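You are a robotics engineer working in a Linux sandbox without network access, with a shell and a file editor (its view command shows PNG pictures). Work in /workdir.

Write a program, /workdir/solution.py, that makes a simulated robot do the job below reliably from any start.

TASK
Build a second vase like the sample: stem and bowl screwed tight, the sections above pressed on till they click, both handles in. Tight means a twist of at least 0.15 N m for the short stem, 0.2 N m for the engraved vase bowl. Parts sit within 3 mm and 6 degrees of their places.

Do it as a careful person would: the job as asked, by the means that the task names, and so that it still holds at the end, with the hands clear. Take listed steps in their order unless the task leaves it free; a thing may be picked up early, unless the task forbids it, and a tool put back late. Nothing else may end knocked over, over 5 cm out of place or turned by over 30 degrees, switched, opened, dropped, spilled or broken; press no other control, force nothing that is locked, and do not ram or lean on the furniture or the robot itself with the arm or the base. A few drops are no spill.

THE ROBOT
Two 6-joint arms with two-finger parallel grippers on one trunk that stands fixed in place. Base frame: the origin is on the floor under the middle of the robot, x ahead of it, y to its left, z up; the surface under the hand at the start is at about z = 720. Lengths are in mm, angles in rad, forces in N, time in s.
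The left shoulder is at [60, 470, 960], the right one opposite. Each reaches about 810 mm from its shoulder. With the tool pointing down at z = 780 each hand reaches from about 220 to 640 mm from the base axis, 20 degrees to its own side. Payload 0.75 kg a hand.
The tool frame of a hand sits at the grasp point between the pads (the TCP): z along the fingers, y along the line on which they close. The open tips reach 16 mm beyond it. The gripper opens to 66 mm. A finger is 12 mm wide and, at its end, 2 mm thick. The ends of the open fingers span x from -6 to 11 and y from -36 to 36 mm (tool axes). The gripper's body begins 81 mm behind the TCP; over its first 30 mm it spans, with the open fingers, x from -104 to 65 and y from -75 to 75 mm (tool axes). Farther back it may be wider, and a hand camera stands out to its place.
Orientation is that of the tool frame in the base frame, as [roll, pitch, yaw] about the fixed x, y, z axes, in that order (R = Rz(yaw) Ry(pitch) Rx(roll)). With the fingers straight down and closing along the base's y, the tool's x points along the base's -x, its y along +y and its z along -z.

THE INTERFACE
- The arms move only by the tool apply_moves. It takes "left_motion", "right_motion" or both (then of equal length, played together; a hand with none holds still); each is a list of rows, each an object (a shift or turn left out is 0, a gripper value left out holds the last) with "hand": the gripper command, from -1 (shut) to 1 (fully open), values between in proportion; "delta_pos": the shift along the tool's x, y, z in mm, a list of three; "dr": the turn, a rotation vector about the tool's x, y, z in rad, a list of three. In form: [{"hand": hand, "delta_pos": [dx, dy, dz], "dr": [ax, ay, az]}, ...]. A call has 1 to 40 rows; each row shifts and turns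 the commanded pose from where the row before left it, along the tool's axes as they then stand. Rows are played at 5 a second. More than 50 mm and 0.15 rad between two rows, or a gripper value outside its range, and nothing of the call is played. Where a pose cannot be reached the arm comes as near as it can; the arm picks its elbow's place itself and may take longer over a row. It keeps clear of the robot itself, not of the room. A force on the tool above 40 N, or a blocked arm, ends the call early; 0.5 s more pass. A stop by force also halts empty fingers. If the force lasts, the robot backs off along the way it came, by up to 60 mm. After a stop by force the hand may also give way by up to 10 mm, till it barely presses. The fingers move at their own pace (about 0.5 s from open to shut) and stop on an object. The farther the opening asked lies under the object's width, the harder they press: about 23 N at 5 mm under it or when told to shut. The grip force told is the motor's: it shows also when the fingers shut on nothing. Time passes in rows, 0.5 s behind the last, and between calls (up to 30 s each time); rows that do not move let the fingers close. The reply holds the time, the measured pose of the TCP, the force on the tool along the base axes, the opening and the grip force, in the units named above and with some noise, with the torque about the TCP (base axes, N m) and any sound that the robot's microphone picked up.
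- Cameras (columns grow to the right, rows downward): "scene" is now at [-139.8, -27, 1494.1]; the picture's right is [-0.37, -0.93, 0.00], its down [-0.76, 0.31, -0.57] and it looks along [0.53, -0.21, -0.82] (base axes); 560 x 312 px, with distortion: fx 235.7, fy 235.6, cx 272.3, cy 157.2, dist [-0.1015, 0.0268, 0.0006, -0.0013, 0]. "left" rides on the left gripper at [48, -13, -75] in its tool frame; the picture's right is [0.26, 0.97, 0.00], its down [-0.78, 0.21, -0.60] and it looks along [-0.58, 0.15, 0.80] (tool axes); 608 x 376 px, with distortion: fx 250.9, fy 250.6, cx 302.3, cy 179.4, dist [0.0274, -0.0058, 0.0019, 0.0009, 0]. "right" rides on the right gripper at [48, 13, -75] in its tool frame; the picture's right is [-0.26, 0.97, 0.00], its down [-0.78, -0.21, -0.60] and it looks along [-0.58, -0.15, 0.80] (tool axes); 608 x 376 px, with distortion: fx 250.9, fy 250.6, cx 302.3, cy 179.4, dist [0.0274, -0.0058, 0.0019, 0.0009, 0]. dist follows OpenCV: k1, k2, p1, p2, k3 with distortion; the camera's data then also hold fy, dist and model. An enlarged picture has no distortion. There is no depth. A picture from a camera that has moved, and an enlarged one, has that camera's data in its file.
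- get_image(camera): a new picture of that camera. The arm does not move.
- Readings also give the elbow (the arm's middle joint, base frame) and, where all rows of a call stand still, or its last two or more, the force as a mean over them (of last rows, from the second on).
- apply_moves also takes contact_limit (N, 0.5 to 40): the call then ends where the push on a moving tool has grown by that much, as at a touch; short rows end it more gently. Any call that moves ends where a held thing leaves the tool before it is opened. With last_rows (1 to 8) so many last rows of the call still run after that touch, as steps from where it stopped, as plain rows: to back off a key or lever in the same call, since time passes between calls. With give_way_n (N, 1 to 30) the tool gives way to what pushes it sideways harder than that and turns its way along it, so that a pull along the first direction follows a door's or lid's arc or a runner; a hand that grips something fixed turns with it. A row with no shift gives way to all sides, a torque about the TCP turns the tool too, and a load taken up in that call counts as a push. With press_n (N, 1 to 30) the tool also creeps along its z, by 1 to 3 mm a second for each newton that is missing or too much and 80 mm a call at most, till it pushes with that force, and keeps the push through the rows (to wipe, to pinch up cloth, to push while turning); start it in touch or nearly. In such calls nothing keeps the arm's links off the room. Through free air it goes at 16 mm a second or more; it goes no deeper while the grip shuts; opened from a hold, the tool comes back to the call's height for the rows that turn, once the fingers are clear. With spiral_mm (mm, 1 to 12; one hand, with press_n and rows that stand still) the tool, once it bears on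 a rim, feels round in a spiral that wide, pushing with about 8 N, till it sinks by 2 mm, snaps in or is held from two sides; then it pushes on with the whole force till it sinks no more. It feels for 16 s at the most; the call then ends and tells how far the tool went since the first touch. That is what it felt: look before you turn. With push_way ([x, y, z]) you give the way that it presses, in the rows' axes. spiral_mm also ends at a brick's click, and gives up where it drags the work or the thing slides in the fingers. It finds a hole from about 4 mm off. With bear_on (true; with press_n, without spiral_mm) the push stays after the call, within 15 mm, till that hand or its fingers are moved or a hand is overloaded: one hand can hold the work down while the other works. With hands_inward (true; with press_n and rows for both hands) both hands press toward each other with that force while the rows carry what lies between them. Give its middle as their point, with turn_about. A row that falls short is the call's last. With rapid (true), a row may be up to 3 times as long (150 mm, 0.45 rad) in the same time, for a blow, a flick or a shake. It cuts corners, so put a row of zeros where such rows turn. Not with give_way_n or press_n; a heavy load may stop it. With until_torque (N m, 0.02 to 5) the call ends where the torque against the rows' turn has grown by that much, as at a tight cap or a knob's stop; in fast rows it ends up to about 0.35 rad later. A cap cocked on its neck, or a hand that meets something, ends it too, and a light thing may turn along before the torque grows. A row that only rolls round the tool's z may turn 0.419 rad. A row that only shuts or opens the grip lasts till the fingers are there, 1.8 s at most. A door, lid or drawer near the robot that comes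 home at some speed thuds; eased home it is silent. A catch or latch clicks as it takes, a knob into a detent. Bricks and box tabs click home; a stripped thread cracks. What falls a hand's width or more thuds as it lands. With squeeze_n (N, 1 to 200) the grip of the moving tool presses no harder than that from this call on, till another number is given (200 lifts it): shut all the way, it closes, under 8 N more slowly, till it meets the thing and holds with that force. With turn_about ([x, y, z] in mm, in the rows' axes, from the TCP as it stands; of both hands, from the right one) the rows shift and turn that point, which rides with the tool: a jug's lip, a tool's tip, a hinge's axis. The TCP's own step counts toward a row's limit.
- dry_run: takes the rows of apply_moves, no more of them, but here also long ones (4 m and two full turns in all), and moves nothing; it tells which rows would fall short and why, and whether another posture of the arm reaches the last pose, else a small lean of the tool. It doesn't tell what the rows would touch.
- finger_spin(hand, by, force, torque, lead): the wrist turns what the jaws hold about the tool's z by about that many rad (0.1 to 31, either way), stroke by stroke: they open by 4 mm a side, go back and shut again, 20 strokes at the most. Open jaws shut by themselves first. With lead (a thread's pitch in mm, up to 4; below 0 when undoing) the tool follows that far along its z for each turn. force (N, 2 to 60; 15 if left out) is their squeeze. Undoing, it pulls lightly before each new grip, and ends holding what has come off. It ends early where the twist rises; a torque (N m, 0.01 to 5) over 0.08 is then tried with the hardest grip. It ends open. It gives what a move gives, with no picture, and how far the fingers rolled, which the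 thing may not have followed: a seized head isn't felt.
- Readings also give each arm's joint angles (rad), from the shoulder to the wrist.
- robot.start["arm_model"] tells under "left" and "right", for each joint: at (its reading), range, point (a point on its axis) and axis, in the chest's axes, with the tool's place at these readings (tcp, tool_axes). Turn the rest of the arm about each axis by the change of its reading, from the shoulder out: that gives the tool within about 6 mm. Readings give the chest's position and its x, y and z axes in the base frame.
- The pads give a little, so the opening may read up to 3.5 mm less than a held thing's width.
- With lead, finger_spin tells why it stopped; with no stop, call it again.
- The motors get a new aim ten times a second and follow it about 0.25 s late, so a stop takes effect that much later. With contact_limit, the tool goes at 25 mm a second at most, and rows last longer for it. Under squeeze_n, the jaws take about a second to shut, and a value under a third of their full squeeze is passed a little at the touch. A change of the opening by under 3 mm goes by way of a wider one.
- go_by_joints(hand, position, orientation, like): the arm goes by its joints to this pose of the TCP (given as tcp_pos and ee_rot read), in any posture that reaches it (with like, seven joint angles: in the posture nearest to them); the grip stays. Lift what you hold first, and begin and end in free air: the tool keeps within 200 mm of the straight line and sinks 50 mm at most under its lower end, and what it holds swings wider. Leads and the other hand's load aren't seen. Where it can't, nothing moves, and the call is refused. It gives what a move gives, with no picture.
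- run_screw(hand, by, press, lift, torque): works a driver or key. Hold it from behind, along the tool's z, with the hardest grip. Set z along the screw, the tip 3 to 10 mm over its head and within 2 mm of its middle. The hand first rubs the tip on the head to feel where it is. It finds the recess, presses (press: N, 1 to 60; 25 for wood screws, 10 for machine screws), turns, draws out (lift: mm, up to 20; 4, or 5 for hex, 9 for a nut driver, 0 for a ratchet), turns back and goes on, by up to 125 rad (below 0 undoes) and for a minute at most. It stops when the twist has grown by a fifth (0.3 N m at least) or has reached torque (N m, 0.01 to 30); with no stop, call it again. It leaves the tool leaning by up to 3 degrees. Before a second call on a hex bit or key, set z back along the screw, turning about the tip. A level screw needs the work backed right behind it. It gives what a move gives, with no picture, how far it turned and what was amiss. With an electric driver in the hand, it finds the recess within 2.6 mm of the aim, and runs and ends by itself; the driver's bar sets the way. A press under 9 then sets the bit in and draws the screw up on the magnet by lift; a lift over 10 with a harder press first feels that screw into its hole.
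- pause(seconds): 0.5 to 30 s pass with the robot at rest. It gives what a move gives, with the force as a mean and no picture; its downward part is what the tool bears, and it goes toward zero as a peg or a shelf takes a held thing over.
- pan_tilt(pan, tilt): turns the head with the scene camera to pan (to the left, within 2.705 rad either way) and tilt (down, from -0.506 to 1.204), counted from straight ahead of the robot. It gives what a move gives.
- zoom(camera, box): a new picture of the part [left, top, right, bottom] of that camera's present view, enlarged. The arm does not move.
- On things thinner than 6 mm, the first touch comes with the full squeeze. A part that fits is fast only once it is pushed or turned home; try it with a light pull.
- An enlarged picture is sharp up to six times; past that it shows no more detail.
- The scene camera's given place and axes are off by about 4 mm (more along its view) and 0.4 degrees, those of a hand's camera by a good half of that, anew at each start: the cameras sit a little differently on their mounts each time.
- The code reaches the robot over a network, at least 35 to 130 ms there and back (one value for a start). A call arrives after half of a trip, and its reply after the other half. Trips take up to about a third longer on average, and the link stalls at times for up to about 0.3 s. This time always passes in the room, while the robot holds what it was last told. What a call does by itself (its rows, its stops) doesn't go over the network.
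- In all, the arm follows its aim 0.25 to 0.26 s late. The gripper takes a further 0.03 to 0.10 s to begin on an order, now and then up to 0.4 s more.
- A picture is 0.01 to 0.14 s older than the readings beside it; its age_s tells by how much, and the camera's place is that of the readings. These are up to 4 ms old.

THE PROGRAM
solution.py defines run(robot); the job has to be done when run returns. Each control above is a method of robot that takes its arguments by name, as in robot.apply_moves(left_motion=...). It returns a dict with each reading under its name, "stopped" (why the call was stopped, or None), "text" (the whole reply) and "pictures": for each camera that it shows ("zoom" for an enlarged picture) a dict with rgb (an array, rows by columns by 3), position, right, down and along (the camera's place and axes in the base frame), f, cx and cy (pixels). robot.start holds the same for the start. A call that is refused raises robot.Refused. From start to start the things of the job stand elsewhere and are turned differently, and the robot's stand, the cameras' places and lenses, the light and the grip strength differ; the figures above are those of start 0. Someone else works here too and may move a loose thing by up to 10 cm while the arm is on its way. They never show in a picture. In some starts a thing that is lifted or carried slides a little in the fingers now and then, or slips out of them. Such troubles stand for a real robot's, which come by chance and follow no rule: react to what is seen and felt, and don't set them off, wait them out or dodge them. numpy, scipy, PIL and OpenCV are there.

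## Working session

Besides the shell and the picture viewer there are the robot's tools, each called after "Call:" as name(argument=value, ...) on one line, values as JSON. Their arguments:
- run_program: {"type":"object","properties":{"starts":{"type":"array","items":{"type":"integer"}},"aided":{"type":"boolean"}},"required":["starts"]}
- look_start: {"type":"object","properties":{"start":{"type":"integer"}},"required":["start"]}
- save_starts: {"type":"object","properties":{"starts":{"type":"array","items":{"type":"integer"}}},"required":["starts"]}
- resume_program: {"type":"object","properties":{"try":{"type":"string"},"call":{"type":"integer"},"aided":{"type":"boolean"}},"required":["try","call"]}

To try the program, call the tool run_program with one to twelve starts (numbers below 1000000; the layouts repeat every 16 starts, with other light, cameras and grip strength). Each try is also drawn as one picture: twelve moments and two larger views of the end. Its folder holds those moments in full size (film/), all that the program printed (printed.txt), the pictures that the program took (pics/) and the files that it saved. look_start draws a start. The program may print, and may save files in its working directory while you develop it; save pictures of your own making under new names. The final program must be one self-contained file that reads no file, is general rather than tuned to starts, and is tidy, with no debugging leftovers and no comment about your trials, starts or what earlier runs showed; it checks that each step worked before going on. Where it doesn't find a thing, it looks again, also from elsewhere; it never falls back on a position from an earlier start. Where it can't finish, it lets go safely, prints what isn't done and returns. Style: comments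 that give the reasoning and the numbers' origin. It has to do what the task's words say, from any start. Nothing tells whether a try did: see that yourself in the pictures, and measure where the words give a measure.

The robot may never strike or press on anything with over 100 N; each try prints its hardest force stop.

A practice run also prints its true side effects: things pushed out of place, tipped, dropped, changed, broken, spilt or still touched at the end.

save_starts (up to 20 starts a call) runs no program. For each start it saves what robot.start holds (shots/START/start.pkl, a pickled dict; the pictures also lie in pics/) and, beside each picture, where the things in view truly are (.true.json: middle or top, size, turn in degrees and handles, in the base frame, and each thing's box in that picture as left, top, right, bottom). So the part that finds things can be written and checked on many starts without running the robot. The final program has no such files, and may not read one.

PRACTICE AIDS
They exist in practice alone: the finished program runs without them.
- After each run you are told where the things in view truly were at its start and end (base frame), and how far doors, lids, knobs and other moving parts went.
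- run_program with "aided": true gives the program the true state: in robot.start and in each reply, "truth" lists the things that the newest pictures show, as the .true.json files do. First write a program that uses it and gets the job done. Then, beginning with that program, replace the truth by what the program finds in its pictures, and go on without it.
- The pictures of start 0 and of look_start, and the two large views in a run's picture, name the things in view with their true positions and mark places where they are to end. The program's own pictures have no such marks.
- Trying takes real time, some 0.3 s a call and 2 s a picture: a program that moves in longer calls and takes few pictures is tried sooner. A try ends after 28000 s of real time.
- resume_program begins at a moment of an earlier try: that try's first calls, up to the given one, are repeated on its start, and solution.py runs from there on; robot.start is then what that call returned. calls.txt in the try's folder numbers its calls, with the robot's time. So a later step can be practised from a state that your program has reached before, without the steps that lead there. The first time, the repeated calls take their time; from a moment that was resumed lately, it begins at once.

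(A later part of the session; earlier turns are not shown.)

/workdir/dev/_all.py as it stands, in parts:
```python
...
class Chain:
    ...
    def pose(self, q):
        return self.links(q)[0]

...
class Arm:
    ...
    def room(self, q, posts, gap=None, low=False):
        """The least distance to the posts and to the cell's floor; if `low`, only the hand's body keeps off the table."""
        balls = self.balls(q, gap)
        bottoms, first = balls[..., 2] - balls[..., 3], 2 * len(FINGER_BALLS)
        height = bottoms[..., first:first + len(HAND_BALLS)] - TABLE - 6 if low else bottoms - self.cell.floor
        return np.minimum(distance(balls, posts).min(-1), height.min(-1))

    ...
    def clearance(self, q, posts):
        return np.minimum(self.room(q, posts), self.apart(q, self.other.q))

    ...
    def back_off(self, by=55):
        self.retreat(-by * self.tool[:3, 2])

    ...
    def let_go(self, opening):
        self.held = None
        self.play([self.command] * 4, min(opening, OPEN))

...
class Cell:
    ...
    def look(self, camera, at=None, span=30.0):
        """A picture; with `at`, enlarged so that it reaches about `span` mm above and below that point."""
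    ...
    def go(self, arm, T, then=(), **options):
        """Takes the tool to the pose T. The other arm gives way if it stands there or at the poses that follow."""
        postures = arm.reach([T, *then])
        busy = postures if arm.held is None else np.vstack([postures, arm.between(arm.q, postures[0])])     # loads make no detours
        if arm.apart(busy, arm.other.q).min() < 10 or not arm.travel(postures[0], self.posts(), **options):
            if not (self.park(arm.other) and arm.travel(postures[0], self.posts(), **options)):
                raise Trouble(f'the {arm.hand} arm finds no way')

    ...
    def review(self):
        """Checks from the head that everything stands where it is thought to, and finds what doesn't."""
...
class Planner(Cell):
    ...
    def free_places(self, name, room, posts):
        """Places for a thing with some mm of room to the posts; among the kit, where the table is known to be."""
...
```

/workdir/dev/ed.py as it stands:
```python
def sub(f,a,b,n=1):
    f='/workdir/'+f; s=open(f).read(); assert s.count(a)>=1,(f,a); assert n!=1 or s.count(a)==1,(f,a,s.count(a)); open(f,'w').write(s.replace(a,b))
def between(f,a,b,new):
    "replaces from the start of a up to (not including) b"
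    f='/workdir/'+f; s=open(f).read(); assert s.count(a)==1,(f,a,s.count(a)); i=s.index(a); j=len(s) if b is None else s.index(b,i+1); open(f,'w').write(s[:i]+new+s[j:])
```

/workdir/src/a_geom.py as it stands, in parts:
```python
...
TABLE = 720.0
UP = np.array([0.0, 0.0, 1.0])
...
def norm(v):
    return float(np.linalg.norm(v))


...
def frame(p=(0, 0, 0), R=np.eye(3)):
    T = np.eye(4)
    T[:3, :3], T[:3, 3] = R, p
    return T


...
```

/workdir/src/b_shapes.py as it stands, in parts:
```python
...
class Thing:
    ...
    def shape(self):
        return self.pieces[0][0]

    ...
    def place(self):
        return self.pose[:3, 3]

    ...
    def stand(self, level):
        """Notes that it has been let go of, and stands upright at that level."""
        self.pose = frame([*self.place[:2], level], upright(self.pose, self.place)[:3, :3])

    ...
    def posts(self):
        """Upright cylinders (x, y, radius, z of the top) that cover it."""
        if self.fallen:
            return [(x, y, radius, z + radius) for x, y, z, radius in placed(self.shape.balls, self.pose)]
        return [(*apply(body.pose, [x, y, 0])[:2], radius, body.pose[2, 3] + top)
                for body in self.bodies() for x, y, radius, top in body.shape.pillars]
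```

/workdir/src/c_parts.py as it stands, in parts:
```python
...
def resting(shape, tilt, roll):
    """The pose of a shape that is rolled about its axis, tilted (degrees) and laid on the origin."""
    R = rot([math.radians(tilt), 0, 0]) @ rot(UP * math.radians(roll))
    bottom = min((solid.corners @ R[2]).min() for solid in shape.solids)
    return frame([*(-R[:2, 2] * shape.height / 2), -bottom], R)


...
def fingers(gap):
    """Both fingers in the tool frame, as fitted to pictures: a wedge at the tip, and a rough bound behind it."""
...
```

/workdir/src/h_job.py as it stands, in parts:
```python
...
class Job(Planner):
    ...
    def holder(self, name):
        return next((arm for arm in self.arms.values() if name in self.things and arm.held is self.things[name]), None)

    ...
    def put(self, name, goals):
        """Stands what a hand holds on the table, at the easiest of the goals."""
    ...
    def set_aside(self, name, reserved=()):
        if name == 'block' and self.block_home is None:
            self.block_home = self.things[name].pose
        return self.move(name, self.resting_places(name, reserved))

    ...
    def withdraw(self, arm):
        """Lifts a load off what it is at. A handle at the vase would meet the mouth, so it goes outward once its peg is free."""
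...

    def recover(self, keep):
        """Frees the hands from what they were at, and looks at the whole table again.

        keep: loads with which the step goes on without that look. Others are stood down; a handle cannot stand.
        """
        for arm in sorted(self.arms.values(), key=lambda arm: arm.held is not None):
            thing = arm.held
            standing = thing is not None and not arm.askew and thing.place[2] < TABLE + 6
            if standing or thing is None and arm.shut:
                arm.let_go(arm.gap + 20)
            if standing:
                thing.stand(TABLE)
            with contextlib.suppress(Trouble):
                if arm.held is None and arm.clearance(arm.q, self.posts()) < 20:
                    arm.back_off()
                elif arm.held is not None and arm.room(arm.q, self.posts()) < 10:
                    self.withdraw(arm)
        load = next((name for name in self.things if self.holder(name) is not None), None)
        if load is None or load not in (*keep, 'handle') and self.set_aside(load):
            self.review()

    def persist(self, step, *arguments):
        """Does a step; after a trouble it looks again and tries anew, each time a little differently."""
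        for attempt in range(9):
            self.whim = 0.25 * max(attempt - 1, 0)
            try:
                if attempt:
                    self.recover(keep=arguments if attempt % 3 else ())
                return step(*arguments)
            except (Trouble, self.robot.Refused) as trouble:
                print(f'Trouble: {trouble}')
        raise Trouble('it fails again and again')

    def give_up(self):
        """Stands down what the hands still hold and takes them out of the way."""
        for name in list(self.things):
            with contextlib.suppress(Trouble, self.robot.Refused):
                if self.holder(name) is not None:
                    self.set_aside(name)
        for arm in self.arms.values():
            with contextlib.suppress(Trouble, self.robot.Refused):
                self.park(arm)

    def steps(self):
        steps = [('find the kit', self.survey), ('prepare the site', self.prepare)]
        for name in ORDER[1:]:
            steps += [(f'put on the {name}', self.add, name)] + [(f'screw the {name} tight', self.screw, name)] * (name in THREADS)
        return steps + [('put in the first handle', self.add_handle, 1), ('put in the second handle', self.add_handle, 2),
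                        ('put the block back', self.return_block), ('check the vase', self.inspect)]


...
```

```bash
cd /workdir/dev; cp -r ../src src_v032a; python3 - <<'E'
from ed import *
between('src/h_job.py', "    def recover(self, keep):", "    def persist(self, step", '''    def disengage(self):
        """Frees the hands from what they were at. Loads that do not stand on the table stay in the fingers."""
        for arm in sorted(self.arms.values(), key=lambda arm: arm.held is not None):
            thing = arm.held
            standing = thing is not None and not arm.askew and thing.place[2] < TABLE + 6
            if standing or thing is None and arm.shut:
                arm.let_go(arm.gap + 20)
            if standing:
                thing.stand(TABLE)
            with contextlib.suppress(Trouble):
                if arm.held is None and arm.clearance(arm.q, self.posts()) < 20:
                    arm.back_off()
                elif arm.held is not None and arm.room(arm.q, self.posts()) < 10:
                    self.withdraw(arm)

    def recover(self, keep):
        """Frees the hands and looks at the whole table again.

        keep: loads with which the step goes on without that look. Others are stood down; a handle cannot stand.
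        """
        self.disengage()
        load = next((name for name in self.things if self.holder(name) is not None), None)
        if load is None or load not in (*keep, 'handle') and self.set_aside(load):
            self.review()

''')
between('src/h_job.py', "    def give_up(self):", "    def steps(self):", '''    def lay_down(self, name):
        """Lowers a load onto the nearest free spot of the table, just as it is held, and lets go."""
        if self.holder(name) is not None:
            thing, R = self.things[name], self.things[name].pose[:3, :3]
            self.put(name, [(norm(P - thing.place) / 100, frame(P - UP * thing.shape.lowest(R), R))
                            for P in self.free_places(name, 22, self.posts(name))])

    def give_up(self):
        """Puts down what the hands still hold and takes them out of the way."""
        for action, *arguments in [(self.disengage,), *((self.lay_down, name) for name in self.things),
                                   *((self.park, arm) for arm in self.arms.values())]:
            with contextlib.suppress(Trouble, self.robot.Refused):
                action(*arguments)

''')
E
cd /workdir; cat src/a_geom.py src/b_shapes.py
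```

```text
import collections
import contextlib
import copy
import itertools
import math

import cv2
import numpy as np
from scipy.interpolate import CubicSpline
from scipy.linalg import block_diag
from scipy.spatial import ConvexHull
from scipy.spatial.transform import Rotation

TABLE = 720.0
UP = np.array([0.0, 0.0, 1.0])
DOWN = np.diag([-1.0, 1.0, -1.0])       # tool axes with the fingers straight down


# ---------------------------------------------------------------- geometry

def vec(*values):
    return np.array(values, float)


def norm(v):
    return float(np.linalg.norm(v))


def unit(v):
    return v / np.maximum(np.linalg.norm(v, axis=-1, keepdims=True), 1e-9)


def rot(v):
    return cv2.Rodrigues(np.array(v, float))[0]


def rotvec(R):
    return Rotation.from_matrix(R).as_rotvec()


def wrap(angle, period=2 * math.pi):
    return (angle + period / 2) % period - period / 2


def frame(p=(0, 0, 0), R=np.eye(3)):
    T = np.eye(4)
    T[:3, :3], T[:3, 3] = R, p
    return T


def inverse(T):
    return frame(-T[:3, :3].T @ T[:3, 3], T[:3, :3].T)


def apply(T, P):
    return np.asarray(P, float) @ T[:3, :3].T + T[:3, 3]


def shifted(T, by):
    return frame(by) @ T


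def placed(balls, T):
    """Balls (centre, radius) at one pose, or at each of a stack of them."""
    centres = balls[:, :3] @ np.swapaxes(T[..., :3, :3], -1, -2) + T[..., None, :3, 3]
    return np.concatenate([centres, np.broadcast_to(balls[:, 3:], centres.shape[:-1] + (1,))], -1)


def twist(x, centre):
    """The motion that shifts `centre` by x[:3] and turns about it by x[3:]."""
    R = rot(x[3:])
    return frame(centre + x[:3] - R @ centre, R)


def difference(A, B):
    """Shift and turn (base axes) that take pose B to pose A."""
    return np.concatenate([A[..., :3, 3] - B[..., :3, 3], rotvec(A[..., :3, :3] @ np.swapaxes(B[..., :3, :3], -1, -2))], -1)


def swing(a, b):
    """The shortest turn from direction a to direction b, as a rotation vector."""
    axis = np.cross(unit(a), unit(b))
    return unit(axis) * math.atan2(norm(axis), unit(a) @ unit(b))


def upright(T, about):
    """The pose T, turned about a point so that its z is vertical."""
    return twist(np.r_[0, 0, 0, swing(T[:3, 2], UP)], about) @ T


def heading(v):
    return np.arctan2(v[..., 1], v[..., 0])


def facing(P, towards, lean=0.0, turn=0.0):
    """A tool pose whose fingers lean from straight down toward a heading; its camera is behind them."""
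    return frame(P, rot(UP * towards) @ rot([0, -lean, 0]) @ DOWN @ rot([0, 0, turn]))


# ---------------------------------------------------------------- shapes
# A solid gives its contour as seen from a point (points, tangents, outward
# normals, and whether each lies on the outline or on an inner crease), tells
# which points lie inside it, and has corners that span it.

def merged(pieces):
    return tuple(np.concatenate(column) for column in zip(*pieces))


class Lathe:
    """A turned solid. The profile (radius, height) runs out along the bottom, up and in again."""
    CELL = 0.2

    def __init__(self, profile, faint=None):
        self.profile = np.array(profile, float)
        self.faint = faint      # above this height the profile is only a rough bound
        self.run = np.roll(self.profile, -1, axis=0) - self.profile
        self.normal = unit(self.run[:, ::-1] * [1, -1])
        self.sharp = np.sum(self.normal * np.roll(self.normal, 1, axis=0), axis=1) < 0.8
        low, high = self.profile[:, 1].min(), self.profile[:, 1].max()
        radius = self.profile[:, 0].max()
        self.centre, self.bound = vec(0, 0, (low + high) / 2), math.hypot(radius, (high - low) / 2)
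        self.low = low
        self.corners = np.array([(r * math.cos(a), r * math.sin(a), z) for r, z in self.profile for a in np.arange(32) * math.pi / 16])
        self.mask = np.zeros((int((high - low) / self.CELL) + 1, int(radius / self.CELL) + 1), np.uint8)
        cv2.fillPoly(self.mask, [np.int32(((self.profile - [0, low]) / self.CELL - 0.5) * 16)], 1, shift=4)

    def inside(self, P):
        row = np.floor((P[..., 2] - self.low) / self.CELL).astype(int)
        col = (np.hypot(P[..., 0], P[..., 1]) / self.CELL).astype(int)
        ok = (row >= 0) & (row < self.mask.shape[0]) & (col < self.mask.shape[1])
        return ok & (self.mask[np.where(ok, row, 0), np.where(ok, col, 0)] > 0)

    def contour(self, eye, spacing):
        (r, z), (nr, nz) = self.profile.T, self.normal.T
        far, towards = max(math.hypot(eye[0], eye[1]), 1e-6), heading(eye)
        offset = nz * (eye[2] - z) - nr * r
        # Each profile corner is a circle: it shows where just one of its two
        # faces is turned to the eye, or where both are and it is a sharp crease.
        counts = np.maximum((2 * math.pi * r / spacing).astype(int), 1)
        i = np.repeat(np.arange(len(r)), counts)
        phi = 2 * math.pi * ((np.arange(len(i)) - np.repeat(np.cumsum(counts) - counts, counts) + 0.5) / counts[i])
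        front, front_before = (nr[j] * far * np.cos(phi) + offset[j] > 0 for j in (i, i - 1))
        keep = ((front != front_before) | (front & self.sharp[i])) & (r[i] > 1)
        i, phi, outline = i[keep], phi[keep] + towards, (front != front_before)[keep]
        out = np.c_[np.cos(phi), np.sin(phi), np.zeros(len(phi))]
        mean = unit(self.normal[i] + self.normal[i - 1])
        circles = (out * r[i, None] + UP * z[i, None], np.cross(UP, out), out * mean[:, :1] + UP * mean[:, 1:], outline)
        # Each profile segment is a cone with two straight outline edges.
        length = np.linalg.norm(self.run, axis=1)
        s = np.arange(spacing / 2, length.sum(), spacing)
        i = np.searchsorted(np.cumsum(length), s)
        at = self.profile[i] + self.run[i] * (1 - (np.cumsum(length)[i] - s) / length[i])[:, None]
        keep = (np.abs(offset[i]) < np.abs(nr[i]) * far) & (at[:, 0] > 1)
        i, at = np.tile(i[keep], 2), np.tile(at[keep], (2, 1))
        phi = towards + np.arccos(-offset[i] / (nr[i] * far)) * np.repeat([1, -1], len(i) // 2)
        out = np.c_[np.cos(phi), np.sin(phi), np.zeros(len(phi))]
        lines = (out * at[:, :1] + UP * at[:, 1:], unit(out * self.run[i, :1] + UP * self.run[i, 1:]),
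                 out * nr[i, None] + UP * nz[i, None], np.ones(len(i), bool))
        points = merged([circles, lines])
        return points if self.faint is None else tuple(a[points[0][:, 2] < self.faint] for a in points)


class Hull:
    """The convex solid round some corners."""

    def __init__(self, corners, drawn=True, above=-1e3):
        self.corners, self.above = np.array(corners, float), above      # only edges above that z are drawn
        hull = ConvexHull(self.corners)
        self.planes = np.unique(hull.equations.round(5), axis=0)
        self.edges = [(*self.corners[np.delete(hull.simplices[a], k)], hull.equations[a, :3], hull.equations[b, :3])
                      for a in range(len(hull.simplices)) for k, b in enumerate(hull.neighbors[a])
                      if drawn and a < b and hull.equations[a, :3] @ hull.equations[b, :3] < 0.99]
        self.centre = (self.corners.min(0) + self.corners.max(0)) / 2
        self.bound = np.linalg.norm(self.corners - self.centre, axis=1).max()

    def inside(self, P):
        return (P @ self.planes[:, :3].T + self.planes[:, 3] < 0).all(-1)

    def contour(self, eye, spacing):
        pieces = [(np.zeros((0, 3)),) * 3 + (np.zeros(0, bool),)]
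        for a, b, n, m in self.edges:
            facing = int(n @ (eye - a) > 0) + int(m @ (eye - a) > 0)
            if facing:
                count = max(int(norm(b - a) / spacing), 1)
                ones = np.ones((count, 1))
                pieces.append((a + (b - a) * ((np.arange(count) + 0.5) / count)[:, None], ones * unit(b - a),
                               ones * unit(n + m), np.full(count, facing == 1)))
        points = merged(pieces)
        return tuple(a[points[0][:, 2] > self.above] for a in points)


def box(x, y, z, drawn=True):
    return Hull([(a, b, c) for a in x for b in y for c in z], drawn)


class Tube:
    """A round bar bent through some points of the x-z plane."""

    def __init__(self, points, radius, step=1.0):
        points = np.reshape(points, (-1, 2))
        run = np.r_[0, np.cumsum(np.linalg.norm(np.diff(points, axis=0), axis=1))]
        path = CubicSpline(run, points, bc_type='natural')(np.arange(0, run[-1], step))
        self.path, self.radius, self.step = np.insert(path, 1, 0, axis=1), radius, step
        self.along = unit(np.gradient(self.path, axis=0))
        self.corners = np.vstack([self.path + [0, side * radius, 0] for side in (1, -1)])
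        self.centre = (self.path.min(0) + self.path.max(0)) / 2
        self.bound = np.linalg.norm(self.path - self.centre, axis=1).max() + radius

    def inside(self, P):
        result = np.abs(P[..., 1]) < self.radius
        result[result] = np.linalg.norm(P[result][:, None] - self.path[2:-2], axis=-1).min(1, initial=99) < self.radius
        return result

    def contour(self, eye, spacing):
        every = max(int(round(spacing / self.step)), 1)
        path, along = self.path[1:-1:every], self.along[1:-1:every]
        side = np.cross(along, unit(eye - path))
        keep = np.linalg.norm(side, axis=1) > 0.4
        path, along, side = path[keep], along[keep], unit(side[keep])
        return merged([(path + sign * self.radius * side, along, sign * side, np.ones(len(path), bool))
                       for sign in (1, -1)])


class Wire:
    """A closed level line through points that lie close together: an outer rim, or a crease on a top face."""

    def __init__(self, points, along, rim):
        self.corners, self.along, self.rim = points, unit(along), rim
        self.step = norm(points[1] - points[0])
        self.centre, self.bound = points.mean(0), 0.0

    def contour(self, eye, spacing):
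        every = max(int(round(spacing / self.step)), 1)
        along = self.along[::every]
        out = unit(np.cross(along, UP)) if self.rim else np.broadcast_to(UP, along.shape)
        return self.corners[::every], along, out, np.full(len(along), self.rim)


def square(x, half, z):
    corners = vec(x, 0, z) + half * vec((1, 1, 0), (-1, 1, 0), (-1, -1, 0), (1, -1, 0), (1, 1, 0))
    points = np.concatenate([np.linspace(a, b, 25)[2:-2] for a, b in zip(corners, corners[1:])])
    return Wire(points, np.repeat(np.diff(corners, axis=0), 21, axis=0), False)


class Shape:
    """Solids of one colour. Its frame has z up from the middle of its bottom face.

    pillars: upright cylinders (x, y, radius, top) that cover it, for keeping clear.
    seat: the height of the face on which the next section comes to rest.
    fold: how many turns about its axis look alike (0: all).
    """

    def __init__(self, colour, solids, pillars=(), seat=0.0, fold=1):
        self.colour, self.solids, self.seat, self.fold = colour, solids, seat, fold
        self.pillars = np.reshape(np.array(pillars, float), (-1, 4))
        self.radius = (np.hypot(*self.pillars[:, :2].T) + self.pillars[:, 2]).max(initial=0)
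        self.height = self.pillars[:, 3].max(initial=0)
        self.middle = np.mean([solid.centre for solid in solids], axis=0)
        self.bound = max(norm(solid.centre - self.middle) + solid.bound for solid in solids)
        counts = (self.pillars[:, 3] / self.pillars[:, 2] / 2).astype(int) + 1      # of balls (centre, radius) to a pillar
        self.balls = np.array([(x, y, top * (k + 0.5) / count, math.hypot(radius, top / count / 2))
                               for (x, y, radius, top), count in zip(self.pillars, counts) for k in range(count)])


class Body:
    """A shape at a pose. Bodies with the same mover are fitted as one rigid piece; undrawn ones only hide others."""

    def __init__(self, shape, pose, mover=None, drawn=True):
        self.shape, self.pose, self.mover, self.drawn = shape, pose, mover, drawn


class Thing:
    """Shapes that move as one: a list of (shape, its pose in the thing's frame), and the thing's pose."""

    def __init__(self, pieces, pose):
        self.pieces, self.pose = list(pieces), pose

    @property
    def shape(self):
        return self.pieces[0][0]

    @property
    def place(self):
        return self.pose[:3, 3]

    @property
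    def middle(self):
        return apply(self.pose @ self.pieces[0][1], [0, 0, self.shape.height / 2])

    @property
    def fallen(self):
        return self.pose[2, 2] < 0.9

    @property
    def perched(self):
        """Whether it stands on the vase instead of the table."""
        return not self.fallen and self.place[2] > TABLE + 18

    def stand(self, level):
        """Notes that it has been let go of, and stands upright at that level."""
        self.pose = frame([*self.place[:2], level], upright(self.pose, self.place)[:3, :3])

    def bodies(self, mover=None, drawn=True):
        return [Body(shape, self.pose @ place, mover, drawn) for shape, place in self.pieces]

    def posts(self):
        """Upright cylinders (x, y, radius, z of the top) that cover it."""
        if self.fallen:
            return [(x, y, radius, z + radius) for x, y, z, radius in placed(self.shape.balls, self.pose)]
        return [(*apply(body.pose, [x, y, 0])[:2], radius, body.pose[2, 3] + top)
                for body in self.bodies() for x, y, radius, top in body.shape.pillars]
```

```bash
cd /workdir; cat src/d_vision.py; sed -n 275,322p src/f_cell.py
```

```text
# ---------------------------------------------------------------- pictures

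def likeness(rgb, colour, grey):
    """How much white-balanced colours look like a material, from 0 to 1. `grey` is the table's brightness."""
    r, g, b = rgb[..., 0], rgb[..., 1], rgb[..., 2]
    light = (r + g + b) / 3
    yellow, red = (g - b) / (light + 12), (r - g) / (light + 12)
    if colour == 'brass':
        return np.clip((yellow - 0.06) / 0.14, 0, 1) * np.clip((0.42 - red) / 0.2, 0, 1)
    if colour == 'copper':
        return np.clip((red - 0.15) / 0.2, 0, 1)
    if colour == 'wood':
        return np.clip((red - 0.06) / 0.1, 0, 1) * np.clip((0.6 - red) / 0.15, 0, 1)
    level = (light / grey - 1.05) / 0.2 if colour == 'white' else (0.62 - light / grey) / 0.3
    return np.clip(level, 0, 1) * np.clip((0.25 - np.maximum(yellow, red)) / 0.12, 0, 1)


class View:
    """A picture and its camera. The pose has x to the right, y down and z along the view."""

    def __init__(self, picture, pose=None, table=(128, 128, 128)):
        axes = np.transpose([picture['right'], picture['down'], picture['along']])
        self.pose = frame(picture['position'], Rotation.from_matrix(axes).as_matrix()) if pose is None else pose
        self.focal = vec(picture['f'], picture.get('fy', picture['f']))
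        self.middle = vec(picture['cx'], picture['cy'])
        self.dist = picture.get('dist')
        self.grey = float(np.mean(table))       # the grey table, as this camera shows it, sets the white balance
        self.rgb = np.float32(picture['rgb']) * np.float32(self.grey / np.array(table))
        self.size = vec(*self.rgb.shape[1::-1])
        self.fingers = []                       # of the camera's own hand, as bodies in the camera's frame
        self.cache = {}

    @property
    def screens(self):
        """The parts of the robot that hide things in this picture."""
        return [Body(PLATE, np.eye(4))] + [Body(body.shape, self.pose @ body.pose) for body in self.fingers]

    @property
    def eye(self):
        return self.pose[:3, 3]

    def depth(self, P):
        return (np.asarray(P) - self.eye) @ self.pose[:3, 2]

    def project(self, P):
        local = (np.asarray(P) - self.eye) @ self.pose[:3, :3]
        xy = local[..., :2] / np.maximum(local[..., 2:], 1.0)
        if self.dist is not None:
            k1, k2, p1, p2, k3 = self.dist
            x, y = xy[..., 0], xy[..., 1]
            r2 = np.minimum(x * x + y * y, 2.5)
            gain = 1 + r2 * (k1 + r2 * (k2 + r2 * k3))
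            xy = np.stack([x * gain + 2 * p1 * x * y + p2 * (r2 + 2 * x * x),
                           y * gain + p1 * (r2 + 2 * y * y) + 2 * p2 * x * y], -1)
        return xy * self.focal + self.middle

    def ground(self, uv, z):
        """The point at height z that a pixel shows."""
        xy = (uv - self.middle) / self.focal
        if self.dist is not None:
            xy = cv2.undistortPoints(xy.reshape(1, 1, 2), np.eye(3), np.array(self.dist, float)).ravel()
        ray = self.pose[:3, :3] @ vec(*xy, 1)
        return self.eye + ray * (z - self.eye[2]) / min(ray[2], -0.05)

    def shows(self, P, border=0.0):
        uv = self.project(P)
        return (self.depth(P) > 15) & (uv > border).all(-1) & (uv < self.size - 1 - border).all(-1)

    def scale(self, P):
        """Pixels per millimetre at P."""
        return self.focal[0] / max(float(self.depth(P)), 20.0)

    def blurred(self, sigma):
        sigma = round(1.25 ** round(math.log(sigma, 1.25)), 2)
        if sigma not in self.cache:
            self.cache[sigma] = cv2.GaussianBlur(self.rgb, (0, 0), sigma)
        return self.cache[sigma]

    def like(self, colour, shrink=1):
        if (colour, shrink) not in self.cache:
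            small = cv2.resize(self.rgb, None, fx=1 / shrink, fy=1 / shrink, interpolation=cv2.INTER_AREA)
            self.cache[colour, shrink] = cv2.GaussianBlur(likeness(small, colour, self.grey), (0, 0), 0.8)
        return self.cache[colour, shrink]


def sample(image, uv):
    uv = np.float32(uv)
    return cv2.remap(image, uv[..., 0], uv[..., 1], cv2.INTER_LINEAR, borderMode=cv2.BORDER_REPLICATE)


def spread(shift, turn):
    """The covariance of independent shifts (mm) and turns (rad)."""
    return np.diag(np.maximum(np.r_[np.broadcast_to(shift, 3), np.broadcast_to(turn, 3)], 1e-5) ** 2.0)


class Mover:
    """Six unknowns of a fit: a shift of `centre` and a turn about it, with their spreads beforehand."""

    def __init__(self, centre, shift, turn):
        self.centre, self.cov = np.array(centre, float), spread(shift, turn)
        self.weight, self.x, self.motion = np.linalg.inv(self.cov), np.zeros(6), np.eye(4)

    def advance(self, step):
        self.x = np.r_[self.x[:3] + step[:3], rotvec(rot(step[3:]) @ rot(self.x[3:]))]
        self.motion = twist(self.x, self.centre)


def moved(pose, mover):
    return pose if mover is None else mover.motion @ pose


def hidden(P, eye, bodies):
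    """Which of the points P some body hides from the eye."""
    result = np.zeros(len(P), bool)
    if len(P) == 0 or len(bodies) == 0:
        return result
    poses = np.array([moved(body.pose, body.mover) for body in bodies])
    centres = np.einsum('nij,nj->ni', poses[:, :3, :3], [body.shape.middle for body in bodies]) + poses[:, :3, 3] - eye
    rays = unit(P - eye)
    reach = np.array([body.shape.bound for body in bodies])
    crossed = (np.sum(centres ** 2, axis=1) - (rays @ centres.T) ** 2 < reach ** 2).any(0)
    for k in np.flatnonzero(crossed):
        back = inverse(poses[k])
        start, end = apply(back, P), apply(back, eye)
        ray, length = unit(end - start), np.linalg.norm(end - start, axis=1)
        for solid in bodies[k].shape.solids:
            along = np.sum((solid.centre - start) * ray, axis=1)
            half = solid.bound ** 2 - np.sum((solid.centre - start) ** 2, axis=1) + along ** 2
            near, far = np.maximum(along - np.sqrt(np.abs(half)), 0.3), np.minimum(along + np.sqrt(np.abs(half)), length)
            i = np.flatnonzero((half > 0) & (far > near) & ~result)
            if len(i):
                t = near[i, None] + (far - near)[i, None] * np.linspace(0, 1, 40) ** 1.3
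                result[i] = solid.inside(start[i, None] + ray[i, None] * t[..., None]).any(1)
    return result


class Outline:
    """The visible contour points of a body in a view, with their normals in the picture."""

    def __init__(self, view, body, scene, pixels=6.0, screened=True):
        pose, scene = moved(body.pose, body.mover), scene + view.screens * screened
        self.scale = view.scale(pose[:3, 3])
        self.spacing = max(pixels / self.scale, 1.0)
        eye = apply(inverse(pose), view.eye)
        P, along, out, rim = merged([s.contour(eye, self.spacing) for s in body.shape.solids])
        P, along, out = apply(pose, P), along @ pose[:3, :3].T, out @ pose[:3, :3].T
        keep = view.shows(P, 3) & (np.linalg.norm(np.cross(along, unit(view.eye - P)), axis=1) > 0.2)
        keep[keep] = ~hidden(P[keep] + 0.45 * out[keep], view.eye, scene)
        self.P, along, out, self.rim = P[keep], along[keep], out[keep], rim[keep]
        self.uv = view.project(self.P)
        self.tangent = unit(view.project(self.P + 0.1 * along) - self.uv)
        normal = self.tangent[:, ::-1] * [1, -1]
        flip = np.sum(normal * (view.project(self.P + 0.1 * out) - self.uv), axis=1) < 0
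        self.normal = np.where(flip[:, None], -normal, normal)
        # Where the outline runs across something of the same colour, the colour tells nothing.
        free = np.flatnonzero(self.rim)
        beyond = self.P[free] + out[free] + 150 * unit(self.P[free] + out[free] - view.eye)
        self.rim[free] = ~hidden(beyond, view.eye, [b for b in scene if b.shape.colour == body.shape.colour])
        self.colour = body.shape.colour

    def edges(self, view, reach):
        """For each point the offsets (pixels along the normal) and weights of the best edges within reach."""
        step = max(reach / 14, 0.5)
        wide = max(step, 0.8)
        lag = int(round(wide / step))
        offsets = np.arange(-17 - lag, 18 + lag) * step
        line = self.uv[:, None] + self.normal[:, None] * offsets[:, None]
        rgb = np.mean([sample(view.blurred(0.7 * wide), line + self.tangent[:, None] * t) for t in (-2, 0, 2)], axis=0)
        change = rgb[:, 2 * lag:] - rgb[:, :-2 * lag]
        light = change.mean(-1)
        strength = np.sqrt(light ** 2 + 2 * np.sum((change - light[..., None]) ** 2, -1))
        offsets, rgb = offsets[lag:-lag], rgb[:, lag:-lag]
        a, b, c = strength[:, 2:-4], strength[:, 3:-3], strength[:, 4:-2]
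        place = offsets[3:-3] + step * np.clip(0.5 * (a - c) / np.minimum(a - 2 * b + c, -1e-6), -0.5, 0.5)
        contrast = (b / (rgb[:, 3:-3].mean(-1) + 25)) ** 2
        weight = np.where((b >= a) & (b > c), contrast / (contrast + 0.08 ** 2), 0)
        like = likeness(rgb, self.colour, view.grey)
        inner, outer = like[:, :-6], like[:, 6:]
        weight *= np.where(self.rim[:, None], 0.15 + 0.25 * inner + 0.6 * np.clip(inner - outer, 0, 1), 0.4)
        best = np.argsort(-weight, axis=1)[:, :5]
        return np.take_along_axis(place, best, 1), np.take_along_axis(weight, best, 1)

    def slopes(self, view, mover):
        """How far each point moves along its normal, in pixels, per unknown of the mover."""
        gradient = np.stack([np.sum((view.project(self.P + d) - self.uv) * self.normal, 1) for d in 0.1 * np.eye(3)], 1) / 0.1
        return np.c_[gradient, np.cross(self.P - mover.centre - mover.x[:3], gradient)]


def fit(views, bodies, reaches):
    """Moves the movers of bodies and cameras till the bodies' contours lie on the pictures' edges.

    views: (view, mover or None). reaches: how far (mm) edges are sought in each round.
    Returns for each body its number of contour points, and how many of them found an edge.
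    """
    movers = list(dict.fromkeys(m for m in [b.mover for b in bodies] + [m for _, m in views] if m is not None))
    slot = {m: slice(6 * i, 6 * i + 6) for i, m in enumerate(movers)}
    prior = block_diag(*[m.weight for m in movers])
    poses, counts = [view.pose for view, _ in views], np.zeros((len(bodies), 2))
    for reach in reaches:
        terms = []
        for view, camera in views:
            for k, body in enumerate(bodies):
                outline = Outline(view, body, bodies) if body.drawn else None
                if outline is None or len(outline.P) == 0:
                    continue
                pixels = max(reach * outline.scale, 2.5)
                J = np.zeros((len(outline.P), len(prior)))
                for mover, sign in ((body.mover, 1), (camera, -1)):
                    if mover is not None:
                        J[:, slot[mover]] += sign * outline.slopes(view, mover)
                ones = np.ones(len(J))
                # The shapes are good to about 0.12 mm; points closer than 3 mm err together.
                terms.append((J, *outline.edges(view, pixels), ones * pixels,
                              ones * math.hypot(0.35, 0.12 * outline.scale), ones * min(outline.spacing / 3, 1), ones * k))
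        if not terms:
            return 0 * counts
        J, place, weight, pixels, noise, share, owner = merged(terms)
        before, step = np.concatenate([m.x for m in movers]), np.zeros(len(prior))
        for narrowing in (0.6, 0.45, 0.35, 0.25, 0.2, 0.15, 0.15):
            sigma = np.maximum(pixels * narrowing, 1.3 * noise)
            pull = weight * np.exp(-0.5 * ((place - (J @ step)[:, None]) / sigma[:, None]) ** 2)
            total = pull.sum(1)
            trust = share * total / (total + 0.1) / np.maximum(0.5 * sigma, noise) ** 2
            aim = (pull * place).sum(1) / np.maximum(total, 1e-9)
            normal = J.T @ (J * trust[:, None]) + prior
            step = np.linalg.solve(normal, J.T @ (trust * aim) - prior @ before)
        cov = np.linalg.inv(normal)
        for m in movers:
            m.advance(step[slot[m]])
            m.cov = cov[slot[m], slot[m]]
        for (view, camera), pose in zip(views, poses):
            view.pose = moved(pose, camera)
        found = (weight * (np.abs(place - (J @ step)[:, None]) < 2 * noise[:, None] + 0.3)).max(1) > 0.12
        counts = np.c_[np.bincount(owner.astype(int), minlength=len(bodies)), np.bincount(owner.astype(int), found, len(bodies))]
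    return counts


def share(counts):
    """The part of some bodies' contour points that found an edge; 0 if hardly any are in view."""
    points, found = np.reshape(counts, (-1, 2)).sum(0)
    return found / max(points, 25)


def best_shift(view, bodies, scene, reach):
    """The shift in the picture, up to `reach` pixels, that best puts the bodies' colours inside their outlines.

    Returns the shift and a score, which is near 1 where the colour ends all along the outline.
    """
    shrink = int(max(reach / 20, view.scale(bodies[0].pose[:3, 3]) / 1.5)) + 1
    steps = np.arange(-int(reach / shrink), int(reach / shrink) + 1)
    shifts = np.stack(np.meshgrid(steps, steps), -1).reshape(-1, 2)
    score, count = np.zeros(len(shifts)), 0
    for body in bodies:
        outline = Outline(view, body, scene, 3 * shrink)
        uv, normal = (outline.uv[outline.rim] + 0.5) / shrink - 0.5, outline.normal[outline.rim]
        if len(uv):
            inner, outer = (sample(view.like(outline.colour, shrink), shifts[:, None] + uv + side * normal) for side in (-1.6, 1.6))
            score += np.sum(np.maximum(inner - outer, -0.2) + 0.15 * inner, axis=1)
            count += len(uv)
    score = score / max(count, 12) - 0.05 * np.sum(shifts ** 2, axis=1) * (shrink / max(reach, 1)) ** 2
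    return shifts[score.argmax()] * shrink, score.max()


def drift(view, bodies, scene, P, reach):
    """How far (mm, up to `reach`, across the view) some bodies near P show from where they are thought to be."""
    shift, score = best_shift(view, bodies, scene, reach * view.scale(P))
    return view.pose[:3, :2] @ shift / view.scale(P) * (score > 0.2)


def track(view, bodies, P, reach):
    """Fits some bodies, as one piece that is up to `reach` mm off the point P, to a view. Returns the match and their motion."""
    mover = Mover(P, reach / 2, 0.08)
    mover.advance(np.r_[drift(view, bodies, bodies, P, reach), 0, 0, 0])
    counts = fit([(view, None)], [Body(body.shape, body.pose, mover) for body in bodies], (max(reach / 3, 4), 3, 2, 1.4, 1))
    return share(counts), mover.motion


# ---------------------------------------------------------------- finding things on the table

def slide_onto(view, thing, others, reach):
    """Slides a thing over the table, by up to `reach` mm, to where the view shows its colours. Returns the score."""
    bodies, P = thing.bodies(), thing.middle
    shift, score = best_shift(view, bodies, bodies + others, reach * view.scale(P))
    thing.pose = shifted(thing.pose, view.ground(view.project(P) + shift, P[2]) - P)
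    return score


def exposure(view, thing, others):
    """The length of a thing's contour that a view shows, and what part that is of the length with nothing in the way."""
    bodies = thing.bodies()
    P = np.concatenate([Outline(view, body, bodies, max(4 * view.scale(thing.middle), 1), False).P for body in bodies])
    count = np.sum(~hidden(P, view.eye, others + view.screens))
    return 4 * count, count / max(len(P), 1)


def best_view(views, thing, others):
    return max(views, key=lambda view: view.scale(thing.middle) * exposure(view, thing, others)[0] ** 3)


def pin_down(views, thing, others):
    """Fits a thing at rest to some views. Returns how well it matches them, from 0 to about 1."""
    tilt = 0.1 if thing.fallen or thing.perched else 0.004
    mover = Mover(thing.middle, (4, 4, 3 if thing.perched else 1), (tilt, tilt, 0.15))
    views = [copy.copy(view) for view in views]     # the first is trusted, the others may be a little off
    cameras = [None] + [Mover(thing.middle, 2, 0.002) for _ in views[1:]]
    counts = fit(list(zip(views, cameras)), thing.bodies(mover) + others, (4, 2.5, 1.5, 1))
    thing.pose = mover.motion @ thing.pose
    bodies = thing.bodies()
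    return share(counts) * np.mean([best_shift(view, bodies, bodies + others, 0)[1] * min(exposure(view, thing, others)[1] / 0.7, 1)
                                    for view in views])


def enough(thing):
    """Right parts match by 0.5 to 0.9 and wrong ones by less; in a stack fewer edges show."""
    return 0.48 if len(thing.pieces) == 1 else 0.3


def spots(view, colour):
    """The pixels round which a view shows most of a colour."""
    mass = cv2.GaussianBlur(view.like(colour, 2), (0, 0), 3)
    peaks = (mass == cv2.dilate(mass, np.ones((13, 13)))) & (mass > 0.25)
    return cv2.connectedComponentsWithStats(np.uint8(peaks))[3][1:] * 2 + 0.5


def turns(fold, radius):
    """Turns about the vertical that move a point at that radius by 16 mm at most: a fit finds the rest."""
    count = int(2 * math.pi / fold * radius / 16) + 1 if fold else 1
    return [rot(UP * 2 * math.pi / max(fold, 1) * k / count) for k in range(count)]


def overlap(thing, others):
    """Whether a thing would stand in one of some others. It may lean on a piece that cannot be mistaken for it."""
    first, colours = np.array(thing.posts()), {shape.colour for shape, _ in thing.pieces}
    for other in others:
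        for shape, place in other.pieces:
            second = np.array(Thing([(shape, place)], other.pose).posts())
            apart = np.linalg.norm(first[:, None, :2] - second[:, :2], axis=-1)
            if (apart < (0.7 if shape.colour in colours else 0.3) * (first[:, None, 2] + second[:, 2])).any():
                return True
    return False


def candidates(views, pieces, known, allowed, tumbled, jointly):
    """Poses in which the views may show a thing, as (match, thing), each fitted to all views jointly or to the best one."""
    others = [body for thing in known for body in thing.bodies(drawn=False)]
    trunk = [piece for piece in pieces if piece[0] is not HANDLE] or pieces
    handles = pieces[len(trunk):]
    # One piece's colour leads the search: copper if there is any, since little else has it.
    shape, place = next((piece for piece in trunk if piece[0].colour == 'copper'), trunk[0])
    rests = RESTS[shape] if tumbled and len(pieces) == 1 and shape in RESTS else [np.eye(4)]
    starts = [frame(R=R) @ rest for rest in rests
              for R in (turns(shape.fold, shape.radius) if abs(rest[2, 2]) > 0.99 else turns(1, 45))]
    level = TABLE + np.mean([apply(rest @ place, UP * shape.height / 2)[2] for rest in rests])
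    seen = [(view, view.ground(uv, level), norm(uv / view.size - 0.5)) for view in views for uv in spots(view, shape.colour)]
    rough, tried, chosen = [], [], []
    for view, P, _ in sorted(seen, key=lambda spot: spot[2]):
        if allowed(P) and all(norm(P - Q) > 0.5 * shape.radius for Q in tried) \
                and not hidden(P[None] + UP * shape.height / 2, view.eye, others + view.screens)[0]:
            tried.append(P)
            for start in starts:
                thing = Thing(trunk, shifted(start, [*P[:2], TABLE]))
                rough.append((slide_onto(view, thing, others, max(shape.radius, shape.height / 2) + 8), thing))
    for score, thing in sorted(rough, key=lambda pair: -pair[0]):
        if score > 0.25 and len(chosen) < 4 * len(rests) and not overlap(thing, known) and all(
                norm(thing.place - other.place) > 8 or norm(thing.pose[:3, 2] - other.pose[:3, 2]) > 0.4 for other in chosen):
            chosen.append(Thing(pieces, thing.pose))
    for thing in chosen:
        view = best_view(views, thing, others)
        if handles:     # they settle the turn that the rest leaves open
            options = [Thing(handles, thing.pose @ frame(R=R)) for R in (turns(1, 4) if shape.fold else turns(1, 70))]
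            thing.pose = max(options, key=lambda o: best_shift(view, o.bodies(), others, 6 * view.scale(o.middle))[1]).pose
        yield pin_down([view] + [other for other in views if jointly and other is not view], thing, others), thing


def search(views, wanted, known, allowed, tumbled, jointly):
    """Finds the wanted things (name: pieces) in the views, beside the known ones. The best matches are given out first.

    allowed: tells the places to search. tumbled: whether parts may have fallen over.
    jointly: whether the views are close-ups of one place; they never all match as well as the best alone.
    """
    found = {}
    # The big things come first, so that their brass is not taken for loose parts.
    for names in [[name] for name in wanted if len(wanted[name]) > 1] + [[name for name in wanted if len(wanted[name]) == 1]]:
        matches = [(*match, name) for name in names
                   for match in candidates(views, wanted[name], known + list(found.values()), allowed, tumbled, jointly)]
        for match, thing, name in sorted(matches, key=lambda entry: -entry[0]):
            if match > enough(thing) - 0.13 * jointly and name not in found and not overlap(thing, known + list(found.values())):
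                found[name] = thing
    return found
        for arm in self.arms.values():
            arm.resync()
        self.call('pan_tilt', pan=0.05, tilt=0.9)
        self.lenses['scene'] = View(self.call('get_image', camera='scene')['pictures']['scene'])
        views = self.overview()
        self.seek(views)
        if len(self.things) < 4:
            raise Trouble('the head does not see the kit')
        views += self.calibrate(views)
        self.seek(views)
        if not self.complete:
            self.tour(views)
        self.outline = ConvexHull([thing.place[:2] for thing in self.things.values()])

    # -- calibration

    def find_mount(self, arm, view):
        """The camera's place on the hand, from where it sees the open fingers."""
        view.pose, view.fingers = arm.first_mount, []
        # Here the world is the tool frame; the plate of the base frame lies far outside the picture.
        fit([(view, Mover(view.eye, 2.5, 0.003))], [Body(fingers(arm.gap), np.eye(4))], (5, 4, 3, 2, 1.5, 1, 0.7))
        arm.mount = arm.first_mount = view.pose
        view.pose, view.fingers = arm.tool @ arm.mount, [Body(fingers(arm.gap), inverse(arm.mount))]

    def resect(self, view, reaches):
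        """Fits a camera's pose to the things. Returns its covariance, or None if too few edges agree."""
        camera = Mover(view.eye, 10, 0.05)
        counts = fit([(view, camera)], [body for thing in self.standing() for body in thing.bodies()], reaches)
        return camera.cov if share(counts) > 0.4 and counts[:, 1].sum() > 80 else None

    def sight(self, arm, view):
        """Finds the hand camera's true pose in a view; the readings may be off by several degrees."""
        bodies, expected, best = [body for thing in self.standing() for body in thing.bodies()], view.pose, (-1, None)
        for roll in np.radians(np.arange(-8, 9, 2) if not arm.sightings else (-2, 0, 2)):
            view.pose = expected @ frame(R=rot([0, 0, roll]))
            shift, score = best_shift(view, bodies, bodies, 39 if len(arm.sightings) < 3 else 19)
            if score > best[0]:
                best = score, view.pose @ frame(R=rot([shift[1] / 280, -shift[0] / 280, 0]))
        view.pose = best[1]
        return self.resect(view, (10, 7, 5, 3, 2, 1.5))

    def calibrate(self, overview):
        """Sights the things from postures that differ in every joint, then fits things and cameras together."""
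        places, shots = np.array([thing.place + 10 * UP for thing in self.standing('sign')]), []
        for arm in self.arms.values():
            for k, (turn, lean) in enumerate(((0, 0.1), (1.2, 0.0), (-1.2, 0.3), (0, 0.5), (0.6, -0.1), (-0.6, 0.1)) * 2):
                if len(arm.sightings) < 6 and self.visit(arm, places, turn, lean):
                    view = self.look(arm.hand)
```

```bash
cd /workdir/dev; python3 - <<'E'
from ed import *
sub('src/b_shapes.py', '''                               for (x, y, radius, top), count in zip(self.pillars, counts) for k in range(count)])
''', '''                               for (x, y, radius, top), count in zip(self.pillars, counts) for k in range(count)])

    def lowest(self, R):
        """The height of its lowest point over its frame's origin, when it is turned by R."""
        return min((solid.corners @ R[2]).min() for solid in self.solids)
''')
sub('src/c_parts.py', '''    bottom = min((solid.corners @ R[2]).min() for solid in shape.solids)
    return frame([*(-R[:2, 2] * shape.height / 2), -bottom], R)''', '''    return frame([*(-R[:2, 2] * shape.height / 2), -shape.lowest(R)], R)''')
E
cat t28.py; cat dry.py; cat ed.py
```

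```text
from dry import *
import copy
rng=np.random.default_rng(int(sys.argv[1]))
class HJob(IJob):
    def meeting(s,name,giver,*a):
        r=Job.meeting(s,name,giver,*a)
        if giver.held is not None: s.line.append('meet%.1f'%(r[0]))
        return r
    def watch(s,*a): return Job.watch(s,*a)
def clone(c):
    memo={id(v):v for v in [*PARTS.values(),SIGN,c.robot]}
    return copy.deepcopy(c,memo)
bad=total=0
for k in map(int,sys.argv[2:]):
    c=offline(k,HJob); 
    for what,step,*args in c.steps():
        name=args[0] if step.__name__=='add' else 'handle' if step.__name__=='add_handle' else None
        if name and PARTS[name] in RESTS:
            shape=PARTS[name]; rests=[r for r in RESTS[shape] if r[2,2]<0.9]; rest=rests[rng.integers(len(rests))]
            d=clone(c); d.line=[]; t=time.time()
            if name=='handle':
                src=d.things['block'].place; d.things['block'].pieces.pop(); thing=Thing([(HANDLE,np.eye(4))],np.eye(4))
                for _ in range(2):
                    a=d.free_socket(d.right)[1]
                    if a>0.3: d.vase.pose=d.vase.pose@frame(R=rot(-UP*a))
            else:
                thing=d.things.pop(name); src=thing.place; d.vacated+=thing.posts()
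            for _ in range(1000):
                P=src+(d.vase.place-src)*rng.uniform(0,1)+rng.normal(0,35,3); P[2]=TABLE; thing.pose=frame(P,rot(UP*rng.uniform(0,6.3)))@rest
                if P[0]>225 and distance(placed(shape.balls,thing.pose),c.posts(name)[2:]).min()>-3: break
            d.things[name]=thing
            for a in d.arms.values(): d.park(a)
            def logged():
                try: getattr(d,step.__name__)(*args)
                except Trouble as e: d.line.append('!![%s %s]'%(e,'<'.join(f.name for f in traceback.extract_tb(e.__traceback__)[::-1][:3]))); raise
            keep=d.recover
            try:
                with contextlib.redirect_stdout(None): d.persist(lambda *a: logged(),*args)
            except Trouble: d.line.append('FAILED'); bad+=1
            total+=1
            line=[x for i,x in enumerate(d.line) if x not in d.line[:i] and not x.startswith('(^')]
            near=min(((distance(placed(shape.balls,frame(P)@rest),o.posts()).min(),n) for n,o in c.things.items() if n!=name))
            if any('!!' in x for x in line) or 'v' in os.environ: print(name,'tilt %.0f'%math.degrees(math.acos(rest[2,2])),'L%d'%k,P[:2].round(),'near',near[1],round(near[0]),' '.join(line)[:330],'| %.0fs'%(time.time()-t),flush=True)
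        c.persist(step,*args)
print('failed',bad,'of',total)
# dry.py K...: runs the whole job on a layout with an ideal robot and ideal eyes
import os
os.environ['OMP_NUM_THREADS']=os.environ['OPENBLAS_NUM_THREADS']='1'
from off import *
import traceback
import layouts
G=Job.seize.__globals__
G['pin_down']=lambda view,thing,others: 1.0*(thing.place[2]<TABLE+5)
G['track']=lambda *a: (1.0,np.eye(4))
Job.disagreement=lambda *a: np.eye(4)
class IArm(Arm):
    def play(s,poses,opening=None,**o):
        c=s.cell; c.rows+=len(poses); c.calls+=1
        for T in poses:
            s.command=T; q=s.chain.solve(T[None],[s.aim])[0]
            if np.isnan(q).any() or (q<s.chain.range[:,0]).any() or (q>s.chain.range[:,1]).any(): raise Trouble('short')
            s.aim=q
        s.q=s.aim.copy()
        if opening is not None: s.gap=opening
        if s.held is not None: s.held.pose=s.tool@s.hold
    def note_friction(s,*a): pass
    def skim(s,goal,posts):
        path=Arm.skim(s,goal,posts)
        if path is None: s.cell.line.append('(noskim)')
        else:
            z=(s.tool_at(path)@s.hold)[:,2,3]-TABLE
            if z.max()>max(z[0],z[-1])+5: s.cell.line.append('(^%.0f/%.0f)'%(z.max(),z[-1]))
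        return path
    def close_on(s,thing,width,squeeze=0): s.gap=s.width=width; s.held=thing; s.carry(thing.pose)
    def press(s,force,rows=2): s.cell.heard='snap'; s.torque=vec(0,0,0.08+0.3*(force>15))
    def touch_down(s): s.shift(-UP*3)
class IJob(Job):
    def survey(s):
        s.rows=s.calls=0; s.line=[]
        for a in s.arms.values(): a.__class__=IArm; a.friction=np.zeros((6,2)); a.aim=a.q.copy(); a.command=a.chain.pose(a.q)
    def look(s,*a): return None
    def confirm(s,*a): return True
    def regard(s,arm): pass
    def review(s):
        for a in s.arms.values(): s.park(a)
    def inspect(s): s.review()
    def observe(s,arm,joint,first=False):
        return arm.held.pose if arm.held is not None else max(s.vase.bodies(),key=lambda b:b.pose[2,3]).pose
    def lug_error(s): return 0.0
    def seize(s,name,g,*a):
        s.line.append('%s:%s%.2f/%.1f'%(name,g.arm.hand[0],lean(g.tool),g.cost) if g.cost>0.9 or g.arm is s.right or name=='foot' else name[:3]); Job.seize(s,name,g,*a)
    def put(s,name,goals): Job.put(s,name,goals); s.line.append('>%s'%s.things[name].place[:2].round().astype(int))
    def watch(s,arm,P,busy):
        q=arm.q; ok=Job.watch(s,arm,P,busy); eye=apply(arm.tool,arm.mount[:3,3])
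        if norm(q-arm.q)>0.02 and (norm(eye-P)>310 or unit(eye-P)[2]>0.35): s.line.append('(w%.0f,%.2f)'%(norm(eye-P),unit(eye-P)[2]))
        return ok
    def turn_vase(s,a): s.line.append('turn%.1f'%a); Job.turn_vase(s,a)
def dry(k,jitter=None):
    c=offline(k,IJob); t=time.time()
    if jitter: jitter(c)
    for what,step,*args in c.steps():
        def logged(*a):
            try: return step(*a)
            except Trouble as e: c.line.append('!![%s: %s %s]'%(what,e,'<'.join(f.name for f in traceback.extract_tb(e.__traceback__)[::-1][:3]))); raise
        try:
            with contextlib.redirect_stdout(None): c.persist(logged,*args)
        except Trouble: c.line.append('FAILED'); break
    print(k,' '.join(c.line),'| %.0fs cpu, %d calls %d rows'%(time.time()-t,c.calls,c.rows),flush=True); return c
if __name__=='__main__':
    for k in map(int,sys.argv[1:]): dry(k)
def sub(f,a,b,n=1):
    f='/workdir/'+f; s=open(f).read(); assert s.count(a)>=1,(f,a); assert n!=1 or s.count(a)==1,(f,a,s.count(a)); open(f,'w').write(s.replace(a,b))
def between(f,a,b,new):
    "replaces from the start of a up to (not including) b"
    f='/workdir/'+f; s=open(f).read(); assert s.count(a)==1,(f,a,s.count(a)); i=s.index(a); j=len(s) if b is None else s.index(b,i+1); open(f,'w').write(s[:i]+new+s[j:])
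```

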